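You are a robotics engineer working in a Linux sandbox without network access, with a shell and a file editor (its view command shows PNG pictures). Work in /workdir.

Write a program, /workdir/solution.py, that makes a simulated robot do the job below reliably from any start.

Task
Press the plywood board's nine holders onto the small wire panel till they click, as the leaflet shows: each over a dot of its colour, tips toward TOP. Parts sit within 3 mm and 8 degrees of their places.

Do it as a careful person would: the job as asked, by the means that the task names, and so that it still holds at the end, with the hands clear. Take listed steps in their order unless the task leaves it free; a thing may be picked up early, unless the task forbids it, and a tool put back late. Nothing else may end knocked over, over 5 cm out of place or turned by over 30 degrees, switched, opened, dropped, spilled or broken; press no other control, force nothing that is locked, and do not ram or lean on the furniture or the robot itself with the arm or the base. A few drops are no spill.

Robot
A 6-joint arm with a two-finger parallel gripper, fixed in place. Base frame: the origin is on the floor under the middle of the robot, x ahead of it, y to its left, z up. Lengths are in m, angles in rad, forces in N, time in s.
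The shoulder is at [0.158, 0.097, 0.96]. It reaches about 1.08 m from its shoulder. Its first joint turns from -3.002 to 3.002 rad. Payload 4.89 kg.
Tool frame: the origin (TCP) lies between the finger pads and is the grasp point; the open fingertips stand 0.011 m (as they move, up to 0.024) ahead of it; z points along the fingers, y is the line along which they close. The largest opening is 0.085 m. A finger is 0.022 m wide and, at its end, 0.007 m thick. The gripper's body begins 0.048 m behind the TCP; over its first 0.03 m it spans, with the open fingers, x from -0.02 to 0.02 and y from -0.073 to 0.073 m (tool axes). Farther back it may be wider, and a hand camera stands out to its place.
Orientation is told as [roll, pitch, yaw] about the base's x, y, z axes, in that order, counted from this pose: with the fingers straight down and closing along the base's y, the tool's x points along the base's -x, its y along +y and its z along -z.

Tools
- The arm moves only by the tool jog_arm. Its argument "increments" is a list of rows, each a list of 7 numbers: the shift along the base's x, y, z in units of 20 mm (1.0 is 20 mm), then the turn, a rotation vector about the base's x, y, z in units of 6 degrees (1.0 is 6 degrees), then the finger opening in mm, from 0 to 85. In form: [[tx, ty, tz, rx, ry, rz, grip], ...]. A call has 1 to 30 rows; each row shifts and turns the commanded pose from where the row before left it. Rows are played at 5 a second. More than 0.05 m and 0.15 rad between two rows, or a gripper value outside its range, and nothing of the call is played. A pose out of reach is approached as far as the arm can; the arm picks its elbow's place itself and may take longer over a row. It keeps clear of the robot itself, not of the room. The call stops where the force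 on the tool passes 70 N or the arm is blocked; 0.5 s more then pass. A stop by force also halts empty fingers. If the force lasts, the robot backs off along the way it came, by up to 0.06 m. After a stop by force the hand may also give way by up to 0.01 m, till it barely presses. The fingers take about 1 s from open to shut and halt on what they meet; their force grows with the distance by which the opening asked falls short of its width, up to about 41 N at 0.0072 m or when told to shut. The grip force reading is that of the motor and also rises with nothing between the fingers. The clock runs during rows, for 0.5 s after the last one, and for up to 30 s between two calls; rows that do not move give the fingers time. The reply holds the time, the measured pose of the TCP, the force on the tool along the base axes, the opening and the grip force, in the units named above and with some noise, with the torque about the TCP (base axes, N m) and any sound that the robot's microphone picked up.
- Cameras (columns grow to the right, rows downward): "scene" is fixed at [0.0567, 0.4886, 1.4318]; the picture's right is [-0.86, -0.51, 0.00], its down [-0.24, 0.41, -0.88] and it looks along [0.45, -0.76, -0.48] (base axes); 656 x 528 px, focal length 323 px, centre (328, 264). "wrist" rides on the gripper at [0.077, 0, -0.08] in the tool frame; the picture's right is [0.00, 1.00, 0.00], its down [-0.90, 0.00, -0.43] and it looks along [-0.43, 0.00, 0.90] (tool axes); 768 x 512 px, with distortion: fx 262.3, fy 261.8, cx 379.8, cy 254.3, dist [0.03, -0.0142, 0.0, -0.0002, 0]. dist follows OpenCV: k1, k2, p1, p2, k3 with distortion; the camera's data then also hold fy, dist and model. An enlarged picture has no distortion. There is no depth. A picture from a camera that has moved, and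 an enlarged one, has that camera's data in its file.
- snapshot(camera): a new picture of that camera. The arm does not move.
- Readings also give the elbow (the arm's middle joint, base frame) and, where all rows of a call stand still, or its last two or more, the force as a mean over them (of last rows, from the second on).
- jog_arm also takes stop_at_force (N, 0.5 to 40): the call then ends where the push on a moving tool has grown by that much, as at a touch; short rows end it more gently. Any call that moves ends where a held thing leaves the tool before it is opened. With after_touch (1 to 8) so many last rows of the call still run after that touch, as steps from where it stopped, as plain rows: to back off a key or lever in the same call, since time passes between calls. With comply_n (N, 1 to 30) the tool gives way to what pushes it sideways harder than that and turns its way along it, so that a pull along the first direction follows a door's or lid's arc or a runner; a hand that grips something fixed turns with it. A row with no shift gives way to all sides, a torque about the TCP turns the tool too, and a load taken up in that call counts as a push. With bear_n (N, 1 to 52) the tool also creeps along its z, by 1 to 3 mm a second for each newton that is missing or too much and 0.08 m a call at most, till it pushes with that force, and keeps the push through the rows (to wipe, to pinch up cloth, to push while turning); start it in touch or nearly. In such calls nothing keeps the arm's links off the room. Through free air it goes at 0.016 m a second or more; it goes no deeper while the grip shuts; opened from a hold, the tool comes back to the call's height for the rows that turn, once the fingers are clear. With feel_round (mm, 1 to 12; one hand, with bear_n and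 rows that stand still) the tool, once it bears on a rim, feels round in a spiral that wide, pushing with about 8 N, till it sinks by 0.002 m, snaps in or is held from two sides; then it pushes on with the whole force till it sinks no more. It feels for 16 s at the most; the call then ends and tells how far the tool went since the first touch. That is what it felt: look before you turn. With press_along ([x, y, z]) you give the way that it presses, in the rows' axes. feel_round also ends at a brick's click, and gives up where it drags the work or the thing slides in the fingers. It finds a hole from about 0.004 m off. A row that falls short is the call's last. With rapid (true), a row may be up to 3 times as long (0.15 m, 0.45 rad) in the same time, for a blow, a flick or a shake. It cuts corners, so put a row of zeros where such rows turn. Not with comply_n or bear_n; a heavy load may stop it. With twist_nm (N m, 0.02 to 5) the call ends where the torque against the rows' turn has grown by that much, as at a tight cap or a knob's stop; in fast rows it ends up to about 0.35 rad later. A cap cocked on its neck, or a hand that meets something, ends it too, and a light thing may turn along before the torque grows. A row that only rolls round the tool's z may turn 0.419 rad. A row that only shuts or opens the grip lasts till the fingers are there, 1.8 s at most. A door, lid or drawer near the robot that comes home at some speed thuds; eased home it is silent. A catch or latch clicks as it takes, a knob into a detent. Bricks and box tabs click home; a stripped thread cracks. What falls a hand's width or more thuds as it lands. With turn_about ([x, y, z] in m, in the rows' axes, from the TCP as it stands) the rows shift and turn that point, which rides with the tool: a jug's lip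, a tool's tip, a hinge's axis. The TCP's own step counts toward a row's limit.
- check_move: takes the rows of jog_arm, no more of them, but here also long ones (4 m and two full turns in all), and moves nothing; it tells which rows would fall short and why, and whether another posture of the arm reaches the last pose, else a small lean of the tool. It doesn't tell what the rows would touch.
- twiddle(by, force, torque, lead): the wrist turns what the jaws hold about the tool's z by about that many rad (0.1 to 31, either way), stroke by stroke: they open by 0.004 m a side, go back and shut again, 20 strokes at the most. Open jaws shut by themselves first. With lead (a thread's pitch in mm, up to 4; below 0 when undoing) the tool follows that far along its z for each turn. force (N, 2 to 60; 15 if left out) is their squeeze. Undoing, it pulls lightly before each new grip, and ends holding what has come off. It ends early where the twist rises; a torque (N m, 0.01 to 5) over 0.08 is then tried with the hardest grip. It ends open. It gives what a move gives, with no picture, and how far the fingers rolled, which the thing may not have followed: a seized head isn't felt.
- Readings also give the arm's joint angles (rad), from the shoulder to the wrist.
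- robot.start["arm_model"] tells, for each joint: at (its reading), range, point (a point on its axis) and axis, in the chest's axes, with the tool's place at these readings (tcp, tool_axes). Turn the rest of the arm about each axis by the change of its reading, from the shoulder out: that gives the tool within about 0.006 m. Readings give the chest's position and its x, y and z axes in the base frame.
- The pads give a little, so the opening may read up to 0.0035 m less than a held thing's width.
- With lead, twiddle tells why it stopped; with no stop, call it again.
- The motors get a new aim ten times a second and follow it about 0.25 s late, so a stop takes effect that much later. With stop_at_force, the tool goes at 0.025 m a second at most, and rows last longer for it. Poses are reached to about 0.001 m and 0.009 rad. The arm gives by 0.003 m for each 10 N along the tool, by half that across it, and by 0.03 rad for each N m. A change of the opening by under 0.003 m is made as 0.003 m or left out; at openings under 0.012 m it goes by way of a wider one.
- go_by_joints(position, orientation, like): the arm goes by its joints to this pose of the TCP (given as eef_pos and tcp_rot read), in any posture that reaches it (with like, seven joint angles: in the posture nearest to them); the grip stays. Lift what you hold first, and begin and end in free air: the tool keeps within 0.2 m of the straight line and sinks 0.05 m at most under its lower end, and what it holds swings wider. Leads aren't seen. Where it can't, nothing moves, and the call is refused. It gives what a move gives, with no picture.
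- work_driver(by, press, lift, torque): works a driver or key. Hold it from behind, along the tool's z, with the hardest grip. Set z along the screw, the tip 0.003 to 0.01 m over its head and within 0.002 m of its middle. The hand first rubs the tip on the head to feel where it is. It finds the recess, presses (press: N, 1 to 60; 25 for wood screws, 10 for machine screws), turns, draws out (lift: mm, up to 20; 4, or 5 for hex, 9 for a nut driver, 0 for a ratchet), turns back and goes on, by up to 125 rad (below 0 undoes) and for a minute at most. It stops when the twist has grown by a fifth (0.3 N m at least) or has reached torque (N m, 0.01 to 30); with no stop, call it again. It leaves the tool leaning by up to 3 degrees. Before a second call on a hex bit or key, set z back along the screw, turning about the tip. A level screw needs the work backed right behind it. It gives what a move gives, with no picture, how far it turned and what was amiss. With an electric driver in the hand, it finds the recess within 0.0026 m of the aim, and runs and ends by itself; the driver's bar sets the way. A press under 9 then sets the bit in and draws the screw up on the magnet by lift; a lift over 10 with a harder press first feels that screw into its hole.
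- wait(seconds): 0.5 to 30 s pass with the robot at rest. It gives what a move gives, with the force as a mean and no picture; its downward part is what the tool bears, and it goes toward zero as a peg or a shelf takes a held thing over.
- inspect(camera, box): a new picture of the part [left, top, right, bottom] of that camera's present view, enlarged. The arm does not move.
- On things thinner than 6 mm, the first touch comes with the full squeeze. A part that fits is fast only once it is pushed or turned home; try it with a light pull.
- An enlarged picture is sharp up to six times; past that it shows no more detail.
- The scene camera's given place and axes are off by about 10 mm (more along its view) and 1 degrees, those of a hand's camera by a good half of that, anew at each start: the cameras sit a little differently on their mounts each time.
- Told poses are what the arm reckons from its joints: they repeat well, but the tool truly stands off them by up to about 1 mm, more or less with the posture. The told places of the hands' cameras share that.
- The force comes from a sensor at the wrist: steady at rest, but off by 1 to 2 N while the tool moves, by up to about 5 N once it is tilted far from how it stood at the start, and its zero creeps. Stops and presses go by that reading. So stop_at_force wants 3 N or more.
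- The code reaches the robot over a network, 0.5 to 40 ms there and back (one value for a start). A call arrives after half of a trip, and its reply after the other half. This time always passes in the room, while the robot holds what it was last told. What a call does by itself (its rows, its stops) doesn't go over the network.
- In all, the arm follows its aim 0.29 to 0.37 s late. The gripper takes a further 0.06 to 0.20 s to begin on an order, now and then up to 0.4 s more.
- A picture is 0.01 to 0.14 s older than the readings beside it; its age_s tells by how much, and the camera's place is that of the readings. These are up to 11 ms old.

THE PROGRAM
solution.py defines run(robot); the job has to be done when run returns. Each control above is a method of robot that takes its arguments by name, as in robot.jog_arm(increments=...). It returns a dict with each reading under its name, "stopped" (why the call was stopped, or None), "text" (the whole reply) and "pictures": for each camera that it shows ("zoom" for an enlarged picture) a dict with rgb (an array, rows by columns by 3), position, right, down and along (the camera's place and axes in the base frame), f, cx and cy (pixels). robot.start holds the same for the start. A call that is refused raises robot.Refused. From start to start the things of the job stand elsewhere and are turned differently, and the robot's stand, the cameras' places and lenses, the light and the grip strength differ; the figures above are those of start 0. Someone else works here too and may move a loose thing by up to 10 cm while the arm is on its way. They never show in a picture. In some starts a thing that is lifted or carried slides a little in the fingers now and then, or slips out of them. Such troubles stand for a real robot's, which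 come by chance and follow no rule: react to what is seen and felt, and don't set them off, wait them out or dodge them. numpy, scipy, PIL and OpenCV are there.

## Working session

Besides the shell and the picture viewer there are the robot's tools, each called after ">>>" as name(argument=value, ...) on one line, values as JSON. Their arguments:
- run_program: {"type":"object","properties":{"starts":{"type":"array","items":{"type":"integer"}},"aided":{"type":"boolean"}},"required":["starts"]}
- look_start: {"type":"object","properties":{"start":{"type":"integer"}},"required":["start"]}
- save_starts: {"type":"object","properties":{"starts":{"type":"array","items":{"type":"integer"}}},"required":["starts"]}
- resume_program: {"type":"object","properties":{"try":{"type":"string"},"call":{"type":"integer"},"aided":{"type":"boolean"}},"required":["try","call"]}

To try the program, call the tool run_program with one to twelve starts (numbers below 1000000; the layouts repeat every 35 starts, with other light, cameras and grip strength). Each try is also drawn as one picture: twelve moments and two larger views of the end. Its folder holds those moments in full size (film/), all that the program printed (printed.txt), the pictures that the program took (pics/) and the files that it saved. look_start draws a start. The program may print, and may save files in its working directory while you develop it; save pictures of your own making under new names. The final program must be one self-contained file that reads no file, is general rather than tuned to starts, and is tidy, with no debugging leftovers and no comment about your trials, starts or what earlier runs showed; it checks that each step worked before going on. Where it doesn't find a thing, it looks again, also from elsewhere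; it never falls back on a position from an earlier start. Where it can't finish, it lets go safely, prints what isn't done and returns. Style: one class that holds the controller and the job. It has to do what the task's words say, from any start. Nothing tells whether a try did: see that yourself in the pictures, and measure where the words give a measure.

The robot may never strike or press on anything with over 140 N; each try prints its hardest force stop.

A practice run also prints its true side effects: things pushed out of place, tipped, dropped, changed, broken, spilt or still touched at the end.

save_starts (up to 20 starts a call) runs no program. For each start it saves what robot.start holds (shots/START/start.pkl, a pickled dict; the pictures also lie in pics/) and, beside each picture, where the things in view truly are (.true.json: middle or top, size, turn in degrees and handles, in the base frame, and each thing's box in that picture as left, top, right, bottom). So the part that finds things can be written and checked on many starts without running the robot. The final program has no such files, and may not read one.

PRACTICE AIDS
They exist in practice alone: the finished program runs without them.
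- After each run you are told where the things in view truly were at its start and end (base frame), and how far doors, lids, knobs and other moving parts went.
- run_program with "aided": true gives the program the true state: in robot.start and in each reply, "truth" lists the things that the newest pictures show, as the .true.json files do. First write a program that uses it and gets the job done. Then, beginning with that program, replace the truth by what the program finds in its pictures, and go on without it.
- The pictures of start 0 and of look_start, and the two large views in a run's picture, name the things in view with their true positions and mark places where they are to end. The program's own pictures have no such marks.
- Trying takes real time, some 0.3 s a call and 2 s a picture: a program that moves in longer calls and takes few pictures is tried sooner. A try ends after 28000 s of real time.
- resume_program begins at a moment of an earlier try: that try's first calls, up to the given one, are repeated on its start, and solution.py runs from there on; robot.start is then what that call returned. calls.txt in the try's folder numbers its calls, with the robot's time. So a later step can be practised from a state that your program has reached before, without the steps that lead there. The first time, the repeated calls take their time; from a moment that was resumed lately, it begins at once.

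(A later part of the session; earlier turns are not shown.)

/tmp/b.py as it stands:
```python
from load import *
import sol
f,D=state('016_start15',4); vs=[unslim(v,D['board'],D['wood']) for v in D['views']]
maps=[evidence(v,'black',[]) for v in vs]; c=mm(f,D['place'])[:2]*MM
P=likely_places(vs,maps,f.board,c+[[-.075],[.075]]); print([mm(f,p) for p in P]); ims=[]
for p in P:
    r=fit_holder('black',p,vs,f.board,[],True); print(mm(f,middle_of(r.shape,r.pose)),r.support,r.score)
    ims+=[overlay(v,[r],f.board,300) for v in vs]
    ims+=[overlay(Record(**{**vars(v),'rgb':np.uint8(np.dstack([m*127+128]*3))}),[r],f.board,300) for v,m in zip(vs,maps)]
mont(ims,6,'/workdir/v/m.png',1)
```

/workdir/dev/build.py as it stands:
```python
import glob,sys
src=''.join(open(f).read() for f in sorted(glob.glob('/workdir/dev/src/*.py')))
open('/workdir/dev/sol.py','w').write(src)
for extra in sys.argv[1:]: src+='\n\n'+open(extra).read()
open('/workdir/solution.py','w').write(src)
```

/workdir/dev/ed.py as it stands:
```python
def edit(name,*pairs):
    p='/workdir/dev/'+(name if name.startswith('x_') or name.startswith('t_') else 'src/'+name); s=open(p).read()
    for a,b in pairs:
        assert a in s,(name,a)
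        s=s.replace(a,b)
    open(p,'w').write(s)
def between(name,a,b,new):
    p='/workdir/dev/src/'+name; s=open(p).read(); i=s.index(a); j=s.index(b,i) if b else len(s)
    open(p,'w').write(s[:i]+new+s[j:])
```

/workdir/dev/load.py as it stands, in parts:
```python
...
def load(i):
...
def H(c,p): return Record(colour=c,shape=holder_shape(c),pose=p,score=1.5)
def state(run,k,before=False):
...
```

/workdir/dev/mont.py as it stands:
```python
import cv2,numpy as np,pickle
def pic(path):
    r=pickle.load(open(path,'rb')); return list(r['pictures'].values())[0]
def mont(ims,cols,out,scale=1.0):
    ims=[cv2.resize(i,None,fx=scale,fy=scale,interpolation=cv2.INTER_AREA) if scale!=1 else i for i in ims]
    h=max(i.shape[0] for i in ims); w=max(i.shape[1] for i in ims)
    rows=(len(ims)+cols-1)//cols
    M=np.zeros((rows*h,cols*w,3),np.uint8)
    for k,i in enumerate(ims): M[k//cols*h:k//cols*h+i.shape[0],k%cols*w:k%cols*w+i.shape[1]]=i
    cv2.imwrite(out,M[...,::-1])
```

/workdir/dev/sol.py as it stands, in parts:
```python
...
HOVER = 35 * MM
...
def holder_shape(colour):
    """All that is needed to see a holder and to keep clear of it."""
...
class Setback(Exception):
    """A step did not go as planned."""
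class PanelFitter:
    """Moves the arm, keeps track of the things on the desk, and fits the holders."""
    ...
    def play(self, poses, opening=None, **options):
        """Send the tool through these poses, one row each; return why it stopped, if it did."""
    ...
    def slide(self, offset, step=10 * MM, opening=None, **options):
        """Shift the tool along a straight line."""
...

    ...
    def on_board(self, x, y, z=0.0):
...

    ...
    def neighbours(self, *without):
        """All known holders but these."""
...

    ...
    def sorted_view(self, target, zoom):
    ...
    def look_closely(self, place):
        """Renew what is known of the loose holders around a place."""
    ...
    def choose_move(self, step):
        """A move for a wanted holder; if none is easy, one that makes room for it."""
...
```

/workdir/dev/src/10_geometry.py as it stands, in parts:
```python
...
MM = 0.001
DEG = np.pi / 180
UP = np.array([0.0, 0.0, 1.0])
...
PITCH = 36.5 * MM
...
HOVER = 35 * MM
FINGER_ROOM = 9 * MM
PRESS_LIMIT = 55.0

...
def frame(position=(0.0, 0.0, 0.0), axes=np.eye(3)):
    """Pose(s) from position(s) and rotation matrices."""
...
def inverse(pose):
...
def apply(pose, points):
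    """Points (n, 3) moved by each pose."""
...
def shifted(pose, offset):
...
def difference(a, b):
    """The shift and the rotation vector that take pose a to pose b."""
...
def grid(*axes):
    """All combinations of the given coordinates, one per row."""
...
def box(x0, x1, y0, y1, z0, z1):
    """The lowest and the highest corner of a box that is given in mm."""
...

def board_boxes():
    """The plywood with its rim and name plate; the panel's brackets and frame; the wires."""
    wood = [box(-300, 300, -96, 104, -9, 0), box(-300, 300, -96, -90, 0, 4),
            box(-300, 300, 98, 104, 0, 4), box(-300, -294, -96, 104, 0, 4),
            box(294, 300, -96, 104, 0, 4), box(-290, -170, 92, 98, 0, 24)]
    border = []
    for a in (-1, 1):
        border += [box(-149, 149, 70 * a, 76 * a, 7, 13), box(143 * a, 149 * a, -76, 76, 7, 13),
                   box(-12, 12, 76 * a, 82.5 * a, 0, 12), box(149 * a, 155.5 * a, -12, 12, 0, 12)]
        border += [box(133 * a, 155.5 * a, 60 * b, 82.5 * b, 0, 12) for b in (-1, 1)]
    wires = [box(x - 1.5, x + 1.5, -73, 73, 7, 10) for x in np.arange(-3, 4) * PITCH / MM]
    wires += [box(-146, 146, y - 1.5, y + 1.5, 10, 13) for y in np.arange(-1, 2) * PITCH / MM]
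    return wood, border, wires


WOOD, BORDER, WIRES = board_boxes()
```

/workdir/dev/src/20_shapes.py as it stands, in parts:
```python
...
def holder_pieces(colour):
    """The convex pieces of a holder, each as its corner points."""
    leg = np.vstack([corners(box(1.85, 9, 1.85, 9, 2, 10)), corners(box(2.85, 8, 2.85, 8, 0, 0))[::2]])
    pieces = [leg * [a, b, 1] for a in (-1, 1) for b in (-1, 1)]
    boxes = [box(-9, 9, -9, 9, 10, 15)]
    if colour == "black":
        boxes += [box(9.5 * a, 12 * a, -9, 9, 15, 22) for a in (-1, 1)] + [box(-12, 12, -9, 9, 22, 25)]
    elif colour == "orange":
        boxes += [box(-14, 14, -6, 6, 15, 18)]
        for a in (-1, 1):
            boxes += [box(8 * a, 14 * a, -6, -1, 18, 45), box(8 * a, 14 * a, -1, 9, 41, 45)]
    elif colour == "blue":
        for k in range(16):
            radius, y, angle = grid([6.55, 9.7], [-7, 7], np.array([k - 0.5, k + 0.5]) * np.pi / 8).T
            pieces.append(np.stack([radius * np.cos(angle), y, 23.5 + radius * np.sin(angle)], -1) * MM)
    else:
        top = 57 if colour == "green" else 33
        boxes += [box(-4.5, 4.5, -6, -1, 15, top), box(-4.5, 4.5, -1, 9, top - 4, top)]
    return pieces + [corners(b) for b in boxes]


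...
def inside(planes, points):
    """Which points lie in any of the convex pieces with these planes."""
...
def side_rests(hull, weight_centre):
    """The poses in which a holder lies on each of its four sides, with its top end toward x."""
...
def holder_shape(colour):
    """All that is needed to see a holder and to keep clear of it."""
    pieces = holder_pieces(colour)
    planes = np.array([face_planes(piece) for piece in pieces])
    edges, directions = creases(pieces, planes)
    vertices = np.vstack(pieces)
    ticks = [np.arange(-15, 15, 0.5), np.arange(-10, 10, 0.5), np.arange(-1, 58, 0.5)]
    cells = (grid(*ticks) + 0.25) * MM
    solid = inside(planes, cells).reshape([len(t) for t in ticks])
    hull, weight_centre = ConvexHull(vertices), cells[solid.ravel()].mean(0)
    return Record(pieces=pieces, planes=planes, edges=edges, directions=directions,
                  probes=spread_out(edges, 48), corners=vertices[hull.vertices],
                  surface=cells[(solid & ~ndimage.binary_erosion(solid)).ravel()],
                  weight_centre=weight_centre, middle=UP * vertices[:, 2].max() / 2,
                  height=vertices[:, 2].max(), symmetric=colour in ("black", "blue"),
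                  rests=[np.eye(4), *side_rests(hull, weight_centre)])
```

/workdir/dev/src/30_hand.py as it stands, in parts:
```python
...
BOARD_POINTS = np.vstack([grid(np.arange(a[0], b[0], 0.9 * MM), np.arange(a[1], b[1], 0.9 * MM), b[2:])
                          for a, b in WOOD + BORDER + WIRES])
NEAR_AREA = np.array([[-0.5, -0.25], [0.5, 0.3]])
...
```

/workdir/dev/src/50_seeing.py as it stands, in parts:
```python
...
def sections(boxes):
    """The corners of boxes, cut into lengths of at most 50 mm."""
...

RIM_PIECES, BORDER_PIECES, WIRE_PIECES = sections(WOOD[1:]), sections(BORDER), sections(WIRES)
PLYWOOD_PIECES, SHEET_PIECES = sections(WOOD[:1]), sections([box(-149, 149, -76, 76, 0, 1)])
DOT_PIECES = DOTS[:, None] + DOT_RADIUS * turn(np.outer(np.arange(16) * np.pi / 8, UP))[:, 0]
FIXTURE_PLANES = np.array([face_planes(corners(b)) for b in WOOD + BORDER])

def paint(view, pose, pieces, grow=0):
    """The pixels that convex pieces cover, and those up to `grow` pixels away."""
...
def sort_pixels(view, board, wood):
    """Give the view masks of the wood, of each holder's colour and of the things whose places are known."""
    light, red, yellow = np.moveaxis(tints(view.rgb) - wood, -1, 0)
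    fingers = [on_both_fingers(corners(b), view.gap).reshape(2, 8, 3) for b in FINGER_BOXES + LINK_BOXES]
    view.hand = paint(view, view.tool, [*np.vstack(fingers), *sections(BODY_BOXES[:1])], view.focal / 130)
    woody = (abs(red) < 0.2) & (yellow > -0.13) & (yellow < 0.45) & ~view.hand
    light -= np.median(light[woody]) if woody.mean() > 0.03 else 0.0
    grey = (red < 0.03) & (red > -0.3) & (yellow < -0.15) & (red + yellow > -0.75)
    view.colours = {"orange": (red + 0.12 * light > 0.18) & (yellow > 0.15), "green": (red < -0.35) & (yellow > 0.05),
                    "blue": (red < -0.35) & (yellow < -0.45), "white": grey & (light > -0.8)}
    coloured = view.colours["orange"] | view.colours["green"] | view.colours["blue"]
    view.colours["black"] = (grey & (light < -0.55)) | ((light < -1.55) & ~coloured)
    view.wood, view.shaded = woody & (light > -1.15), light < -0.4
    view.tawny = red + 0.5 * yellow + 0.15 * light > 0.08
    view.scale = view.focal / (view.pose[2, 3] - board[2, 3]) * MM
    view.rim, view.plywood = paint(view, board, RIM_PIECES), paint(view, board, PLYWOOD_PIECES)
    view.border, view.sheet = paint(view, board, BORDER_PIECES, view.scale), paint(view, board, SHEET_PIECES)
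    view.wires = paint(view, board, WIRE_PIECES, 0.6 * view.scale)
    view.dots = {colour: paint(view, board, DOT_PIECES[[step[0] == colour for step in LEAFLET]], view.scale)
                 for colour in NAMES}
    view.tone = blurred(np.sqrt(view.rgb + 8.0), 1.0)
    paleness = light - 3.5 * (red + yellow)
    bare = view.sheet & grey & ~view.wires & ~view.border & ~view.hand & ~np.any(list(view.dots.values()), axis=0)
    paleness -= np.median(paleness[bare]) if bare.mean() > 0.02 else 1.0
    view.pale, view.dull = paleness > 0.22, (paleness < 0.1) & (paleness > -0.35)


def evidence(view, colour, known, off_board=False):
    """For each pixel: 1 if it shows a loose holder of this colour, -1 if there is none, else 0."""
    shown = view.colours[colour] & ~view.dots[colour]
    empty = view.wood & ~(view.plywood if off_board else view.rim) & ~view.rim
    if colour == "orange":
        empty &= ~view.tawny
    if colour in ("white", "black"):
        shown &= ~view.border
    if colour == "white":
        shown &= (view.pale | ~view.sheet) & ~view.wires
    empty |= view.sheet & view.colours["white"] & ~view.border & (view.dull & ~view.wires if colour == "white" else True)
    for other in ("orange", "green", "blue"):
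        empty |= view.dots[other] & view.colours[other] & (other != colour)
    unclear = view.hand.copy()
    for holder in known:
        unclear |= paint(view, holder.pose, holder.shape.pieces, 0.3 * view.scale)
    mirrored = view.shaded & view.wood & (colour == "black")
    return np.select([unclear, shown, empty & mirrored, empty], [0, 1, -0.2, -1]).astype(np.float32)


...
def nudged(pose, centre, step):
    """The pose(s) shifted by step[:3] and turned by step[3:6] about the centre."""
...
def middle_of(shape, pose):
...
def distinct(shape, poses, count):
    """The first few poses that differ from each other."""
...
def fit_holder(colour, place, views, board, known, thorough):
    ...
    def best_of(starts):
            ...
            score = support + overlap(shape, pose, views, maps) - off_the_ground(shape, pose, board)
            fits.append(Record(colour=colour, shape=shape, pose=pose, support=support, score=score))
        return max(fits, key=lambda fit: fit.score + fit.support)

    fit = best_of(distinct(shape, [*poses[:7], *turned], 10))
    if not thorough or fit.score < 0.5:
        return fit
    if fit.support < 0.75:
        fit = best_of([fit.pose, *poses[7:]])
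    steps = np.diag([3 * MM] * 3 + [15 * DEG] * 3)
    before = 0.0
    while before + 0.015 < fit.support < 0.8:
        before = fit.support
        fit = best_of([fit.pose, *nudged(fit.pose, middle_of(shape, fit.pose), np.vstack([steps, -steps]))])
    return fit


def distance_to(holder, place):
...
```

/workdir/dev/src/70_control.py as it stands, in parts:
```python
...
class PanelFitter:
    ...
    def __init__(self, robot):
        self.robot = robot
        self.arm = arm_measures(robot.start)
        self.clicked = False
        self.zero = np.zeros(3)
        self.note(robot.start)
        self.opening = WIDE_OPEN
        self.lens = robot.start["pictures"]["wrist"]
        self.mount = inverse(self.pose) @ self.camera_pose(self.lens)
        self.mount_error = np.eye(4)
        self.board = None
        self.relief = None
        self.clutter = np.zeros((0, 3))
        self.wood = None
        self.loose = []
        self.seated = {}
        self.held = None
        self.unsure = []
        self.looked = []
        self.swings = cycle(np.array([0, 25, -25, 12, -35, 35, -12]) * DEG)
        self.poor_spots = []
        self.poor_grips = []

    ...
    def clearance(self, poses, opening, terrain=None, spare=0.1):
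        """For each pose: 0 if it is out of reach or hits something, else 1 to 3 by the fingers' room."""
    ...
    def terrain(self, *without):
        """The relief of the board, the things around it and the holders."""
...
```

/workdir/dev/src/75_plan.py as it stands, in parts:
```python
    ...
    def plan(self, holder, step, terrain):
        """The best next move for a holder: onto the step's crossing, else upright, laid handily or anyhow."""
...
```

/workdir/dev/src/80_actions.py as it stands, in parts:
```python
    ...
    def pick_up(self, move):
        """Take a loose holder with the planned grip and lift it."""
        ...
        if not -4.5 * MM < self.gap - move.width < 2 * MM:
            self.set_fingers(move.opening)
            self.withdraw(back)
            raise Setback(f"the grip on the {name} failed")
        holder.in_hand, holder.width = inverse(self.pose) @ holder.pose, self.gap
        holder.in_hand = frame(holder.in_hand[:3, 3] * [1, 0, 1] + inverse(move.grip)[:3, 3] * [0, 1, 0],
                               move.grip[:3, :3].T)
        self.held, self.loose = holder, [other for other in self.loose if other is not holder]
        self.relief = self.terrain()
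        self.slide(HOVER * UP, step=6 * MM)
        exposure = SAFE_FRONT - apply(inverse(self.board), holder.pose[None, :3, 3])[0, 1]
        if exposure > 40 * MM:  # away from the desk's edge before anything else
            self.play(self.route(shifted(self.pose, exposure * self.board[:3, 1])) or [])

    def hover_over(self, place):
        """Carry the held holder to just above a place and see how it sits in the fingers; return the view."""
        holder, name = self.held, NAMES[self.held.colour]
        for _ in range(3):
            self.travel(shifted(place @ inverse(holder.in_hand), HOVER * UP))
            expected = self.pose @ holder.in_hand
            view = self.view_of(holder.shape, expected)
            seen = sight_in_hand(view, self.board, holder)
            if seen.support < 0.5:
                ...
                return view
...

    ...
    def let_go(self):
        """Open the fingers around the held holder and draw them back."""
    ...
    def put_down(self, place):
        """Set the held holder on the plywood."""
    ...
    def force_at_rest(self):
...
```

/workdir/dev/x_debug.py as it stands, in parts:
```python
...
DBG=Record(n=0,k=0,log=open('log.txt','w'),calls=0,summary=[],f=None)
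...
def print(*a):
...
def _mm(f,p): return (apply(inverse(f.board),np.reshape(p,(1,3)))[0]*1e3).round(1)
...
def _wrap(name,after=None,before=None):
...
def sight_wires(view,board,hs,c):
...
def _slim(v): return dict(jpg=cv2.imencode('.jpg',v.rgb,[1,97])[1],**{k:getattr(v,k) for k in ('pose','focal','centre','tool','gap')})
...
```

View /workdir/v/m.png

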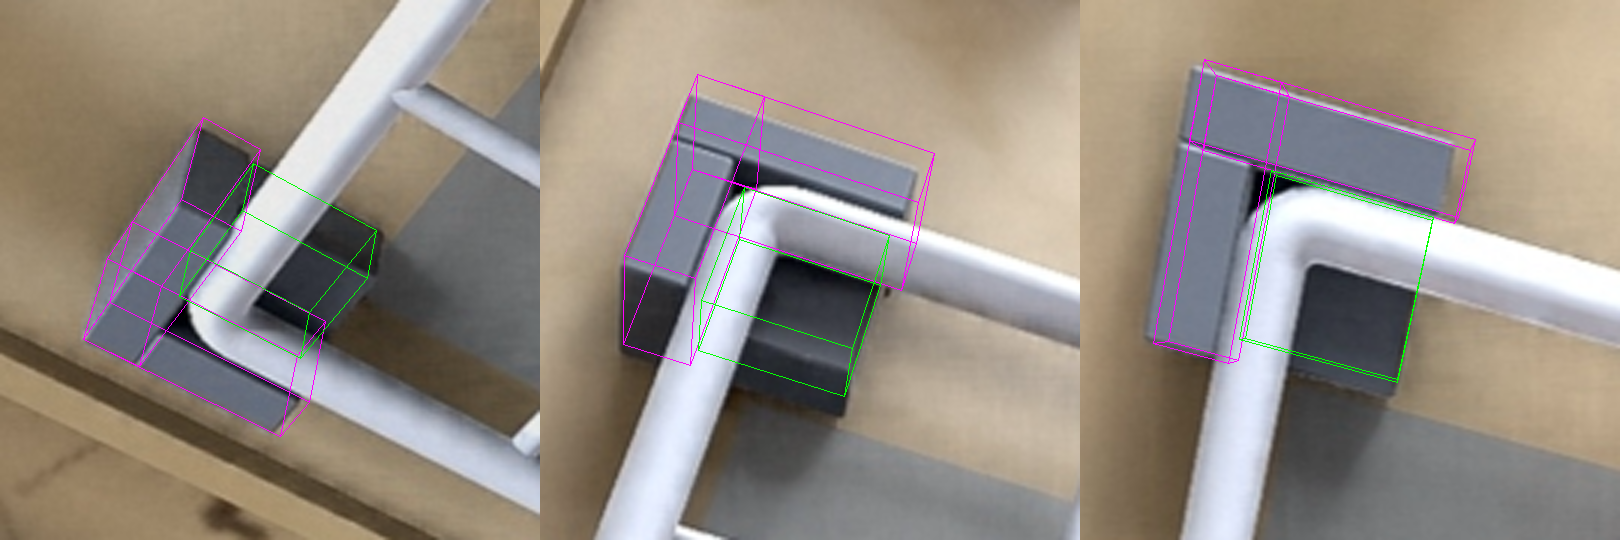

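```bash
cd /workdir/dev; export OMP_NUM_THREADS=1 PYTHONPATH=.:$PYTHONPATH; cat > /tmp/e.py <<'E'
from ed import *
between('10_geometry.py','def board_boxes',None,'''def board_boxes():
    """The plywood with its rim and name plate; the panel's brackets; its frame; its wires."""
    wood = [box(-300, 300, -96, 104, -9, 0), box(-300, 300, -96, -90, 0, 4),
            box(-300, 300, 98, 104, 0, 4), box(-300, -294, -96, 104, 0, 4),
            box(294, 300, -96, 104, 0, 4), box(-290, -170, 92, 98, 0, 24)]
    brackets, border = [], []
    for a in (-1, 1):
        border += [box(-149, 149, 70 * a, 76 * a, 7, 13), box(143 * a, 149 * a, -76, 76, 7, 13)]
        brackets += [box(-12, 12, 76 * a, 82.5 * a, 0, 12), box(149 * a, 155.5 * a, -12, 12, 0, 12)]
        for b in (-1, 1):
            brackets += [box(149 * a, 155.5 * a, 60 * b, 82.5 * b, 0, 12), box(133 * a, 149 * a, 76 * b, 82.5 * b, 0, 12),
                         box(134 * a, 149 * a, 61 * b, 76 * b, 0, 7)]
    wires = [box(x - 1.5, x + 1.5, -73, 73, 7, 10) for x in np.arange(-3, 4) * PITCH / MM]
    wires += [box(-146, 146, y - 1.5, y + 1.5, 10, 13) for y in np.arange(-1, 2) * PITCH / MM]
    return wood, brackets, border, wires


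def rod_axis(bounds):
    """Points along the axis of the round rod that fills a box, each with the rod's radius."""
    radius = (bounds[1] - bounds[0]).min() / 2
    first, last = bounds[0] + radius, bounds[1] - radius
    return np.linspace([*first, radius], [*last, radius], int(np.linalg.norm(last - first) / (1.2 * MM)))


WOOD, BRACKETS, BORDER, WIRES = board_boxes()
RODS = np.vstack([rod_axis(bounds) for bounds in BORDER + WIRES])
''')
edit('30_hand.py',("for a, b in WOOD + BORDER + WIRES]","for a, b in WOOD + BRACKETS + BORDER + WIRES]"))
edit('50_seeing.py',
("RIM_PIECES, BORDER_PIECES, WIRE_PIECES = sections(WOOD[1:]), sections(BORDER), sections(WIRES)","RIM_PIECES, BRACKET_PIECES, BORDER_PIECES, WIRE_PIECES = map(sections, (WOOD[1:], BRACKETS, BORDER, WIRES))"),
("for b in WOOD + BORDER])","for b in WOOD + BRACKETS + BORDER])"),
("    view.border, view.sheet = paint(view, board, BORDER_PIECES, view.scale), paint(view, board, SHEET_PIECES)\n",
 "    view.brackets, view.sheet = paint(view, board, BRACKET_PIECES, view.scale), paint(view, board, SHEET_PIECES)\n    view.border = view.brackets | paint(view, board, BORDER_PIECES, view.scale)\n"),
("""    if colour in ("white", "black"):
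        shown &= ~view.border
    if colour == "white":
        shown &= (view.pale | ~view.sheet) & ~view.wires
""","""    if colour == "black":
        shown &= ~view.brackets & ~(view.border & view.colours["white"])
    if colour == "white":
        shown &= (view.pale | ~view.sheet) & ~view.wires & ~view.border
"""))
edit('20_shapes.py',
("""    ticks = [np.arange(-15, 15, 0.5), np.arange(-10, 10, 0.5), np.arange(-1, 58, 0.5)]
    cells = (grid(*ticks) + 0.25) * MM
    solid = inside(planes, cells).reshape([len(t) for t in ticks])
""","""    ticks = [np.arange(-15, 15, 0.5), np.arange(-10, 10, 0.5), np.arange(-1, 58, 0.5)]
    cells = (grid(*ticks) + 0.25) * MM
    solid = np.concatenate([inside(planes, part) for part in np.array_split(cells, 8)]).reshape([len(t) for t in ticks])
    roomy = np.pad(solid, 10)
    distances = np.where(roomy, 0.5 - ndimage.distance_transform_edt(roomy), ndimage.distance_transform_edt(~roomy) - 0.5)
"""),
("""                  rests=[np.eye(4), *side_rests(hull, weight_centre)])
""","""                  rests=[np.eye(4), *side_rests(hull, weight_centre)],
                  distances=np.float32(distances * 0.5 * MM), origin=cells[0] - 5.25 * MM)


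def gap_to_rods(shape, poses, rods):
    """How far a holder stays from some of the panel's rods, at poses in the board's frame."""
    index = ((apply(inverse(poses), rods[:, :3]) - shape.origin) / (0.5 * MM)).astype(int)
    index = np.clip(index, 0, np.array(shape.distances.shape) - 1)
    return (shape.distances[index[..., 0], index[..., 1], index[..., 2]] - rods[:, 3]).min(-1, initial=3 * MM)
"""))
s=open('src/75_plan.py').read()
s+='''
    def way_out(self):
        """Tool poses that thread the held holder out from the wires and raise it a little; none if it is far from them.

        The way is two short moves and a lift, found by keeping the best of ever narrower random trials.
        """
        holder, to_board = self.held, inverse(self.board)
        start, grip = to_board @ self.pose @ holder.in_hand, inverse(holder.in_hand)
        centre = middle_of(holder.shape, start)
        reach = np.linalg.norm(RODS[:, None, :2] - apply(start, holder.shape.probes)[:, :2], axis=2).min(1)
        if reach.min() > 6 * MM:
            return []
        rods, share = RODS[reach < 14 * MM], np.arange(1, 5)[:, None] / 4
        spread = np.tile(np.r_[3 * MM, 3 * MM, 2.5 * MM, 10 * DEG, 10 * DEG, 10 * DEG], (2, 1))
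        best = np.array([[[0, 0, 2 * MM, 0, 0, 0]] * 2])
        for round_ in range(10):
            trials = best[self.chance.integers(len(best), size=200)]
            trials = np.concatenate([best, trials + spread * 0.8 ** round_ * self.chance.normal(size=trials.shape)])
            first, second = trials[:, :1], trials[:, 1:]
            lift = np.maximum(TEST_LIFT - (first + second)[..., 2:3], 5 * MM) * np.r_[UP, 0, 0, 0]
            steps = np.hstack([first * share, first + second * share, first + second + lift * share])
            poses = nudged(start, centre, steps)
            gap = np.stack([gap_to_rods(holder.shape, pose, rods) for pose in np.swapaxes(poses, 0, 1)], 1)
            gap = np.minimum(gap, apply(poses, holder.shape.corners)[..., 2].min(-1) + 1.0 * MM)
            tight = np.maximum(1.2 - gap / MM, 0) ** 2
            cost = tight.max(1) + tight.mean(1) + 0.02 * np.linalg.norm(trials / spread, axis=2).sum(1)
            tools = self.board @ poses @ grip
            cost += 10 * sum(self.clearance(tools[:, k], holder.width, spare=0.0) == 0 for k in (3, 7))
            best = trials[np.argsort(cost)[:12]]
        return list(tools[cost.argmin()])
'''
open('src/75_plan.py','w').write(s)
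edit('10_geometry.py',("FINGER_ROOM = 9 * MM\n","TEST_LIFT = 16 * MM\nFINGER_ROOM = 9 * MM\n"))
edit('70_control.py',("        self.poor_spots = []\n","        self.chance = np.random.default_rng(0)\n        self.poor_spots = []\n"))
E
python3 /tmp/e.py; cd ..; python3 dev/build.py dev/x_debug.py; cd dev; python3 /tmp/b.py
cat > t_out.py <<'E'
from load import *
import re
cases=[('016_start14',24,'green'),('016_start5',9,'orange'),('016_start37',26,'blue'),('016_start17',22,'blue'),('016_start17',24,'blue')]
items=[]
for run,k,c in cases:
    f,D=state(run,k); items.append((run,k,c,min([h for h in f.loose if h.colour==c],key=lambda h:distance_to(h,D['place'])).pose))
items+=pickle.load(open('drops.pkl','rb'))[::int(sys.argv[1])]
for run,k,c,p in items:
    f,D=state(run,k); h=H(c,p); f.loose=[h]; f.chance=np.random.default_rng(0); f.tried_ways=[]
    m=f.plan(h,None,f.terrain(h))
    if m is None: print(run,k,'none'); continue
    f.loose=[]; f.relief=f.terrain(); f.held=h; h.in_hand=inverse(m.grip); h.width=m.width; f.pose=p@m.grip
    t=time.time(); W=np.array(f.way_out()); t=time.time()-t; st=inverse(f.board)@p
    g0=gap_to_rods(h.shape,shifted(st,np.outer(np.arange(16)*MM,UP)),RODS)*1e3
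    P=inverse(f.board)@W@h.in_hand; g=gap_to_rods(h.shape,P,RODS)*1e3
    d=lambda k:'%s%s'%(((middle_of(h.shape,P[k])-middle_of(h.shape,st))*1e3).round().astype(int),np.degrees(difference(st,P[k])[1]).round().astype(int))
    print(run[4:],k,c,'start %.1f straight %.1f planned %.1f'%(g0[0],g0[1:].min(),g.min()),d(3),d(7),'%.1fs'%t)
E
python3 t_out.py 2
```

```text
[array([-124.8,   54.3,   11.2])]
[-121.8   56.1    2. ] 0.47409885867872853 0.8519952710049177  File "/tmp/e.py", line 55
    ""","""                  rests=[np.eye(4), *side_rests(hull, weight_centre)],
        ^^^^^^^^^^^^^^^^^^^^^^^^^^^^^^^^^^^^^^^^^^^^^^^^^^^^^^^^^^^^^^^^^^^^^^^^^
SyntaxError: invalid syntax. Perhaps you forgot a comma?
Traceback (most recent call last):
  File "/workdir/dev/t_out.py", line 13, in <module>
    t=time.time(); W=np.array(f.way_out()); t=time.time()-t; st=inverse(f.board)@p
                              ^^^^^^^^^
AttributeError: 'PanelFitter' object has no attribute 'way_out'
```

```bash
cd /workdir/dev; export OMP_NUM_THREADS=1 PYTHONPATH=.:$PYTHONPATH; python3 - <<'E'
s=open('/tmp/e.py').read()
s=s.replace('''    """How far a holder stays from some of the panel's rods, at poses in the board's frame."""''','''    \\"\\"\\"How far a holder stays from some of the panel's rods, at poses in the board's frame.\\"\\"\\"''')
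open('/tmp/e.py','w').write(s)
E
python3 /tmp/e.py; cd ..; python3 dev/build.py dev/x_debug.py; cd dev; python3 /tmp/b.py; python3 t_out.py 2
```

```text
[array([-127.3,   54.3,   11.6])]
[-123.4   55.1   11.8] 0.5250947786200314 1.1090165027246464
start14 24 green start -1.2 straight -4.8 planned 0.3 [  4 -13  14][-14   3  19] [  7 -12  14][-19  -1  26] 0.6s
start5 9 orange start -0.7 straight -4.8 planned 0.3 [  0 -10  11][-14  -2  -3] [ 0 -9 11][ -5 -19   1] 0.6s
start37 26 blue start -0.6 straight -1.8 planned 0.8 [ 5 -6 15][-28 -26 -32] [ 3 -7 21][-15  -5 -43] 0.5s
016_start17 22 none
016_start17 24 none
start0 3 white start 0.3 straight -0.3 planned 1.2 [4 0 3][-6  1 -7] [5 0 3][-7 -1 -5] 0.5s
start0 9 black start 0.3 straight -0.5 planned 1.3 [3 1 5][  2  -2 -15] [3 1 5][  0   1 -20] 0.5s
start0 13 orange start -0.7 straight 0.1 planned 1.2 [1 2 8][-2 -7 -5] [1 1 9][-3 -7 -6] 0.5s
start2 7 black start -0.3 straight -0.3 planned 1.2 [-5 -5  5][-8  2  3] [-5 -5  5][-11   1   3] 0.5s
start2 11 blue start -1.2 straight -0.4 planned 1.2 [ 0 -5  9][-4  5  0] [ 0 -6 10][-4  4 -6] 0.5s
start4 5 white start -0.7 straight 0.3 planned 1.2 [2 1 6][-1 12  2] [2 0 6][-3 11  3] 0.5s
start4 10 blue start -0.7 straight -0.3 planned 1.2 [5 2 6][ 4 -4  4] [5 3 6][ 3 -1  2] 0.5s
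start5 3 white start -0.3 straight 0.7 planned 1.2 [-1 -1  4][-4 -2 -1] [-2 -1  4][-6 -1 -2] 0.5s
start5 7 white start -0.7 straight 0.3 planned 1.2 [0 3 6][-7  7  3] [0 3 6][-5  6  5] 0.5s
start5 11 white start -0.3 straight 0.3 planned 1.2 [-1 -1  5][13  3 10] [-1 -1  6][13  3  9] 0.5s
start5 15 orange start -0.7 straight 0.3 planned 1.2 [3 2 8][2 3 0] [4 1 8][ 0  1 -2] 0.6s
012_start6 5 none
start6 9 white start 1.3 straight 1.7 planned 1.3 [0 1 1][ 0 -1  3] [0 1 2][ 0 -2  1] 0.5s
start6 13 orange start -1.2 straight -0.3 planned 1.2 [ 1 -3  9][14 -3  7] [ 1 -3  8][15 -3  8] 0.5s
start7 4 green start -0.7 straight 0.3 planned 1.2 [ 0 -1  7][ 6  2 -4] [-1 -1  7][ 5 -3 -3] 0.6s
start7 8 black start 0.3 straight -0.3 planned 1.2 [-4  2  3][-1  1  0] [-3  2  3][1 0 0] 0.5s
start7 13 orange start -1.2 straight -0.7 planned 1.2 [ 2 -4  9][ 6 -5  1] [ 2 -4 10][ 7 -4 -2] 0.6s
```

View /workdir/v/m.png

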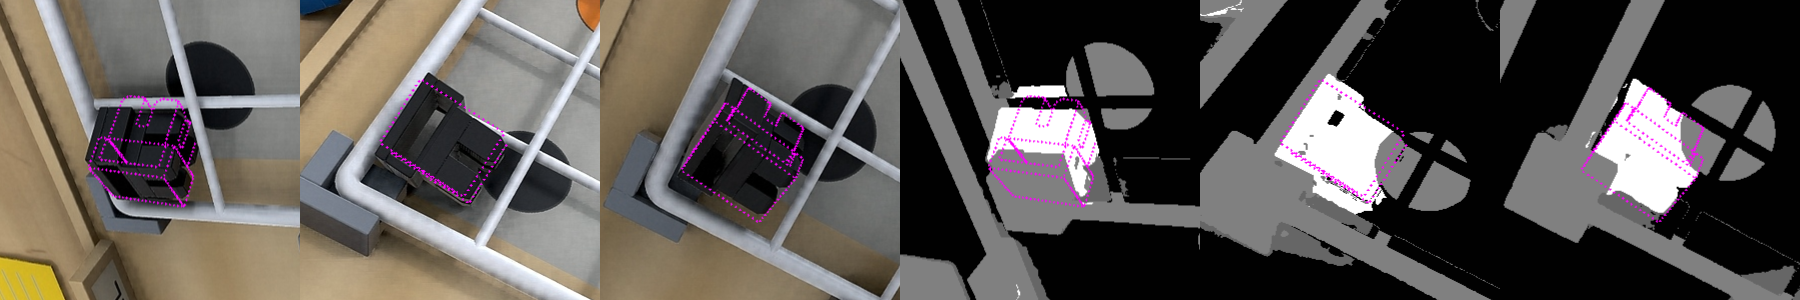

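```bash
cd /workdir/dev; export OMP_NUM_THREADS=1 PYTHONPATH=.:$PYTHONPATH; cat > /tmp/e.py <<'E'
from ed import *
edit('50_seeing.py',("""        fit = best_of([fit.pose, *poses[7:]])
""","""        fit = best_of([fit.pose, *poses[7:]])
    if fit.support < 0.75:
        tumbled = frame(shape.middle, Rotation.create_group("O").as_matrix()) @ frame(-shape.middle)
        fit = best_of(distinct(shape, [fit.pose, *fit.pose @ tumbled], 24))
"""))
between('75_plan.py','        rods, share = RODS[reach',None,'''        rods, share = RODS[reach < 14 * MM], np.arange(1, 7)[:, None] / 6
        longest = np.repeat([10 * MM, 30 * DEG], 3)
        best = np.zeros((1, 2, 6))
        for round_ in range(12):
            trials = best[self.chance.integers(len(best), size=200)]
            trials = np.concatenate([best, trials + 0.35 * 0.85 ** round_ * self.chance.normal(size=trials.shape)])
            trials /= np.maximum(np.linalg.norm(trials, axis=2, keepdims=True), 1)
            first, second = np.split(trials * longest, 2, axis=1)
            lift = np.maximum(TEST_LIFT - (first + second)[..., 2:3], 5 * MM) * np.r_[UP, 0, 0, 0]
            poses = nudged(start, centre, np.hstack([first * share, first + second * share, first + second + lift * share]))
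            gap = np.stack([gap_to_rods(holder.shape, pose, rods) for pose in np.swapaxes(poses, 0, 1)], 1)
            gap = np.minimum(gap, apply(poses, holder.shape.corners)[..., 2].min(-1) + MM)
            tight = np.maximum(1.2 - gap / MM, 0) ** 2
            tools = self.board @ poses @ grip
            cost = 0.3 * tight.max(1) + tight.mean(1) + 0.1 * np.linalg.norm(trials, axis=2).sum(1)
            cost += 10 * sum(self.clearance(tools[:, k], holder.width, spare=0.0) == 0 for k in (5, 11))
            best = trials[np.argsort(cost)[:12]]
        return list(tools[cost.argmin(), 1::2])
''')
edit('t_out.py',("d(3),d(7)","d(2),d(5)"))
E
python3 /tmp/e.py; cd ..; python3 dev/build.py dev/x_debug.py; cd dev; python3 /tmp/b.py; python3 t_out.py 4
```

```text
[array([-127.3,   54.3,   11.6])]
[-124.6   55.8   12.8] 0.8018030508725873 1.5698190752897099
start14 24 green start -1.2 straight -4.8 planned -0.3 [ 1 -7  6][-3 -2 -2] [ -1 -10  15][-16  -3   3] 0.8s
start5 9 orange start -0.7 straight -4.8 planned 0.3 [ 0 -8  5][-2  1  1] [  2 -12  10][-5  6  3] 0.8s
start37 26 blue start -0.6 straight -1.8 planned 0.3 [ 1 -4  6][ -3 -20  -1] [ 5 -3  8][-11 -24   5] 0.7s
016_start17 22 none
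016_start17 24 none
start0 3 white start 0.3 straight -0.3 planned 1.3 [6 0 3][ 4 -5  2] [6 1 3][ 3 -1  2] 0.7s
start0 13 orange start -0.7 straight 0.1 planned 1.9 [-1  1 10][-3  1  0] [ 0  1 11][-3  1 -2] 0.7s
start2 11 blue start -1.2 straight -0.4 planned 1.4 [ 3 -5  7][-8  9 -3] [ 4 -4  8][-7 10 -4] 0.7s
start4 10 blue start -0.7 straight -0.3 planned 1.3 [3 1 8][ 4 -4 -3] [2 1 7][ 6 -4 -2] 0.7s
start5 7 white start -0.7 straight 0.3 planned 1.3 [-1  2  9][-6 -5  3] [-1  1 10][-4 -5  4] 0.7s
start5 15 orange start -0.7 straight 0.3 planned 1.8 [-1  0  8][0 1 3] [0 0 8][1 1 4] 0.8s
start6 9 white start 1.3 straight 1.7 planned 1.3 [ 0 -1  1][ 1  2 -1] [ 0 -1  1][ 0  2 -2] 0.7s
start7 4 green start -0.7 straight 0.3 planned 1.5 [2 0 9][ 6  2 -4] [ 2 -1 10][ 4 -2 -8] 0.8s
start7 13 orange start -1.2 straight -0.7 planned 1.0 [ 3 -3  7][5 4 0] [ 3 -3  7][3 5 0] 0.7s
```

View /workdir/v/m.png

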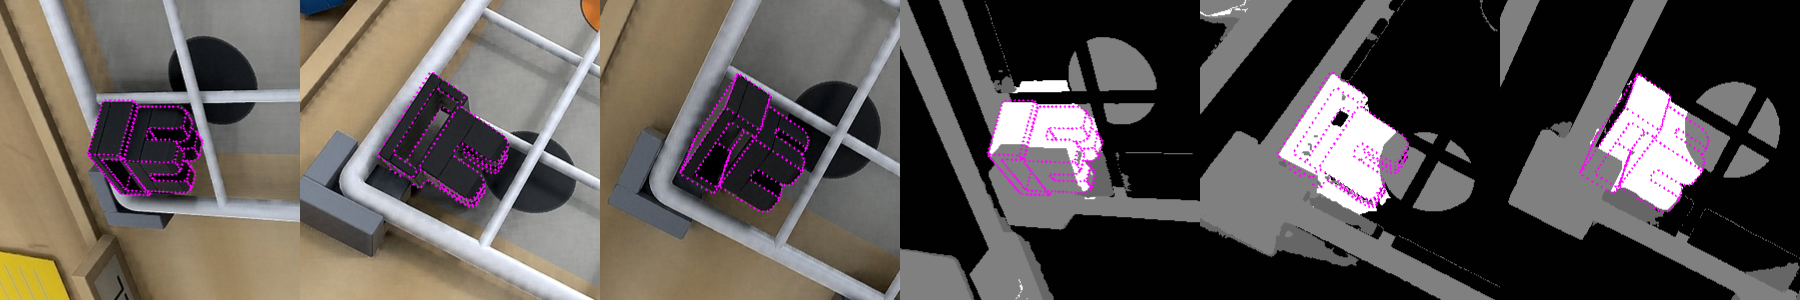

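```bash
cd /workdir/dev; export OMP_NUM_THREADS=1 PYTHONPATH=.:$PYTHONPATH; cat > /tmp/e.py <<'E'
from ed import *
edit('75_plan.py',("tools[cost.argmin(), 1::2]","tools[cost.argmin()]"))
edit('80_actions.py',("""        self.relief = self.terrain()
        self.slide(HOVER * UP, step=6 * MM)
        exposure""","""        self.relief = self.terrain()
        self.free_from_wires()
        self.slide(holder.pose[:3, 3] * 0 + HOVER * UP, step=6 * MM)
        exposure"""),
("""    def hover_over(self""",'''    def wires_below(self):
        """Where the hand camera shows the wires under the held holder, and how clearly."""
        holder = self.held
        holder.pose = self.pose @ holder.in_hand
        centre = middle_of(holder.shape, holder.pose)
        below = np.clip(apply(inverse(self.board), centre[None])[0], [-0.13, -0.055, 0.0], [0.13, 0.055, 0.0])
        view = self.sorted_view(self.on_board(*below), 2.5)
        wires, support = sight_wires(view, self.board, [holder, *self.neighbours()], below)
        return apply(wires, below[None])[0], support

    def free_from_wires(self):
        """Work the held holder out from between the wires, and see that the loose panel stays down."""
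        start, way = self.pose, self.way_out()
        if not way:
            return
        place, support = self.wires_below()
        for _ in range(4):
            if not self.play(way, stop_at_force=8.0):
                new_place, new_support = self.wires_below()
                if new_support > 0.7 * support and np.linalg.norm(new_place - place) < 2.5 * MM:
                    return
            reached = np.argmin([abs(pose - self.pose).sum() for pose in way])
            self.play([*way[reached::-1], start])
            way = self.way_out()
        self.loose.append(self.let_go())
        raise Setback("the holder is caught on the wires")

    def hover_over(self'''))
edit('80_actions.py',("self.slide(holder.pose[:3, 3] * 0 + HOVER * UP, step=6 * MM)","self.slide((goal[2, 3] + HOVER - self.pose[2, 3]) * UP, step=6 * MM)"))
E
python3 /tmp/e.py; cat > x_resume.py <<'E'
def _restore(robot,run,k):
    D=pickle.load(open(f'/workdir/runs/{run}/k{k:03d}.pkl','rb')); H=lambda c,p: Record(colour=c,shape=holder_shape(c),pose=p,score=1.5,support=.9)
    global arm_measures
    arm_measures=lambda start: Record(**D['arm'])
    r=robot.snapshot(camera='wrist'); s=robot.wait(seconds=0.5); robot.start={**s,'pictures':r['pictures']}
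    f=PanelFitter(robot); v=D['views'][0]; f.mount_error=inverse(f.mount)@inverse(v['tool'])@v['pose']; f.opening=f.gap
    f.board,f.wood=D['board'],D['wood']; f.seated={k:H(*v) for k,v in D['seated'].items()}; f.loose=[H(*v) for v in D['loose']]
    f.clutter=pickle.load(open(f'/workdir/runs/{run}/clutter.pkl','rb')); f.relief=f.terrain(); DBG.step=len(f.seated)
    return f,D
def _which(robot,cases):
    for run,k in cases:
        D=pickle.load(open(f'/workdir/runs/{run}/k{k:03d}.pkl','rb'))
        if np.linalg.norm(D['pose'][:3,3]-robot.start['eef_pos'])<.003: return run,k
E
cat > /tmp/x.py <<'E'
_wo=PanelFitter.way_out; DBG.nw=0
def _way(f):
    DBG.nw+=1
    if DBG.nw==1: return list(shifted(f.pose,np.outer(np.arange(1,9)*2*MM,UP)))
    return _wo(f)
PanelFitter.way_out=_way
def _wb(f,r): print('below',_mm(f,r[0]),'%.2f'%r[1],(f.force_at_rest()).round(2))
_wrap('wires_below',_wb)
def _sv(f,r,*a): cv2.imwrite('w%03d.jpg'%DBG.calls,r.rgb[...,::-1]); pickle.dump(dict(view=_slim(r),board=f.board,wood=f.wood,hs=[(h.colour,h.pose) for h in ([f.held] if f.held else [])+f.neighbours()]),open('w%03d.pkl'%DBG.calls,'wb'))
_wrap('sorted_view',_sv)
def _run(robot):
    f,D=_restore(robot,*_which(robot,[('016_start14',24),('016_start5',9),('016_start37',26)])); DBG.watch=False
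    builtins.print([k for k in f.reply if k not in ('text','truth')])
    m=f.choose_move(DBG.step); print('zero',f.force_at_rest().round(2)); f.pick_up(m); f.put_down(m.place); f.look_closely(D['place'])
E
cd ..; python3 dev/build.py dev/x_debug.py dev/x_watch.py dev/x_resume.py /tmp/x.py; sed -n 443,447p runs/016_start14/calls.txt; sed -n 215,219p runs/016_start5/calls.txt; sed -n 553,557p runs/016_start37/calls.txt
```

```text
443 912.0 s jog_arm
444 912.0 s inspect
445 916.0 s jog_arm
446 920.3 s jog_arm
447 920.3 s inspect
215 375.9 s jog_arm
216 375.9 s inspect
217 380.3 s jog_arm
218 383.6 s jog_arm
219 383.6 s inspect
553 1055.5 s inspect
554 1057.6 s jog_arm
555 1057.6 s inspect
556 1064.0 s jog_arm
557 1066.4 s jog_arm
```

>>> resume_program(try="runs/016_start5", call=216, aided=true)

```text
start 5: the program ran to its end; ended at 433 s after 28 calls; force stops 0; side effects: none; picture: runs/017_start5/film.png
truly, at the start (base frame, m): caliper sleeve middle [0.574, -0.589, 0.869], turned 121.0 degrees; pliers fork middle [0.253, -0.754, 0.877], turned 133.0 degrees; long clip hook middle [0.509, -0.477, 0.877], turned -29.0 degrees; long clip hook middle [0.176, -0.658, 0.868], turned -130.0 degrees; pen loop middle [0.237, -0.875, 0.879], turned 50.0 degrees; pen loop middle [0.588, -0.465, 0.878], turned -166.0 degrees; short clip hook middle [0.651, -0.5, 0.869], turned 53.0 degrees; short clip hook middle [0.204, -0.77, 0.878], turned 123.0 degrees; short clip hook middle [0.153, -0.79, 0.878], turned -94.0 degrees
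truly, at the end (base frame, m): caliper sleeve middle [0.475, -0.568, 0.886], turned -135.0 degrees; pliers fork middle [0.328, -0.696, 0.893], turned -42.0 degrees; long clip hook middle [0.509, -0.477, 0.877], turned -29.0 degrees; long clip hook middle [0.176, -0.658, 0.868], turned -130.0 degrees; pen loop middle [0.237, -0.875, 0.879], turned 50.0 degrees; pen loop middle [0.588, -0.465, 0.878], turned -166.0 degrees; short clip hook middle [0.651, -0.5, 0.869], turned 53.0 degrees; short clip hook middle [0.204, -0.77, 0.878], turned 123.0 degrees; short clip hook middle [0.153, -0.79, 0.878], turned -94.0 degrees; small wire panel middle [0.371, -0.62, 0.883], turned -135.0 degrees; tool panel project board middle [0.378, -0.619, 0.876], turned -135.0 degrees; printed hook middle [0.506, -0.74, 0.864], turned 175.0 degrees; bench scale tare button middle [0.335, -0.908, 0.879], slid to -0.0 (shut 0.0, open 0.002); thick printed peg middle [0.538, -0.672, 0.875], turned -135.0 degrees; printed test cube middle [0.548, -0.81, 0.87], turned -120.0 degrees; printed peg middle [0.583, -0.647, 0.875], turned -135.0 degrees
truly, parts that move: bench scale tare button slides from 0 (shut) to 2 (open) mm: -0 at the start, -0 to -0 on the way, -0 at the end
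['stopped', 'clock', 'eef_pos', 'tcp_rot', 'wrist_force', 'mean force', 'torque', 'finger_gap', 'finger_force', 'joint angles', 'elbow', 'chest position', 'chest axes', 'pictures']
seated 1 real 92 calls 28 rss 271 !zero [0.5 0.2 0.3]@3 orau !0.8] 0.85 [-0.8  0.7 -0.3]@12 !0.9] 0.30 [-0.4  0.2 -1.7]@15 !0.1] 0.35 [-1.2  0.2 -3.2]@21 !0.3] 0.33 [-0.2 -0.1 -2.7]@25 CRASH rom_wires()
    ~~~~~~~~~~~~~~~~~~~~^^
  File "solution.py", line 1584, in free_from_wires
    raise Setback("the holder is caught on the wires")
<run_path>.Setback: the holder is caught on the wires
```

```bash
cd /workdir; cut -c1-170 runs/017_start5/log.txt | head -30; python3 - <<'E'
import cv2,glob,sys
sys.path.insert(0,'dev')
from mont import mont
mont([cv2.imread(p)[...,::-1] for p in sorted(glob.glob('runs/017_start5/w*.jpg'))],3,'v/m.png',0.7)
E
```

```text
!! zero [0.5 0.2 0.3]
 t382 call 3 stand orange[89 24 17] el25 az-89 s1.50 c2.59 m0.38 axy w5 o14 lean 19>45 at[200  44]
PANEL {'name': 'small wire panel', 'centre': [0.375, -0.616, 0.879], 'size': [0.298, 0.152, 0.006], 'yaw': -135.0, 'tilt': 0, 'foot_top_z': [0.876, 0.882]}
PANEL at [ 1.3  0.2 10.2] -135.0 0 [0.876, 0.882] call 6
   sight#0 free x1 sup 0.90 d [0.8 1.2 0.4] [ 0.3 -0.2 -0.4] gap 14.0 
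   feel short 0.9 [ 0.  -0.7  0.6] F [-1.1  0.7 -0.2] 
   wires 0.85 [-0.2 -0.2 -0.8]
!! below [88.  23.7 -0.8] 0.85 [-0.8  0.7 -0.3]
PANEL at [ 1.3  0.2 20.2] -135.0 4 [0.876, 0.902] call 14
   wires 0.30 [-2.9 -0.6  0.9]
!! below [85.2 22.7  0.9] 0.30 [-0.4  0.2 -1.7]
PANEL at [ 2.7  0.2 20.2] -135.0 5 [0.876, 0.902] call 20
   wires 0.35 [-0.4  2.5  0.1]
!! below [89.8 28.2  0.1] 0.35 [-1.2  0.2 -3.2]
PANEL at [ 3.4  0.9 19.2] -135.0 4 [0.876, 0.901] call 24
   wires 0.33 [1.5 1.2 0.3]
!! below [89.1 28.5  0.3] 0.33 [-0.2 -0.1 -2.7]
Traceback (most recent call last):
  File "solution.py", line 1949, in run
    try: _run(_Count(robot))
         ~~~~^^^^^^^^^^^^^^^
  File "solution.py", line 2008, in _run
    m=f.choose_move(DBG.step); print('zero',f.force_at_rest().round(2)); f.pick_up(m); f.put_down(m.place); f.look_closely(D['place'])
                                                                         ~~~~~~~~~^^^
  File "solution.py", line 1892, in w
    r=g(self,*a,**k)
  File "solution.py", line 1553, in pick_up
    self.free_from_wires()
    ~~~~~~~~~~~~~~~~~~~~^^
  File "solution.py", line 1584, in free_from_wires
```

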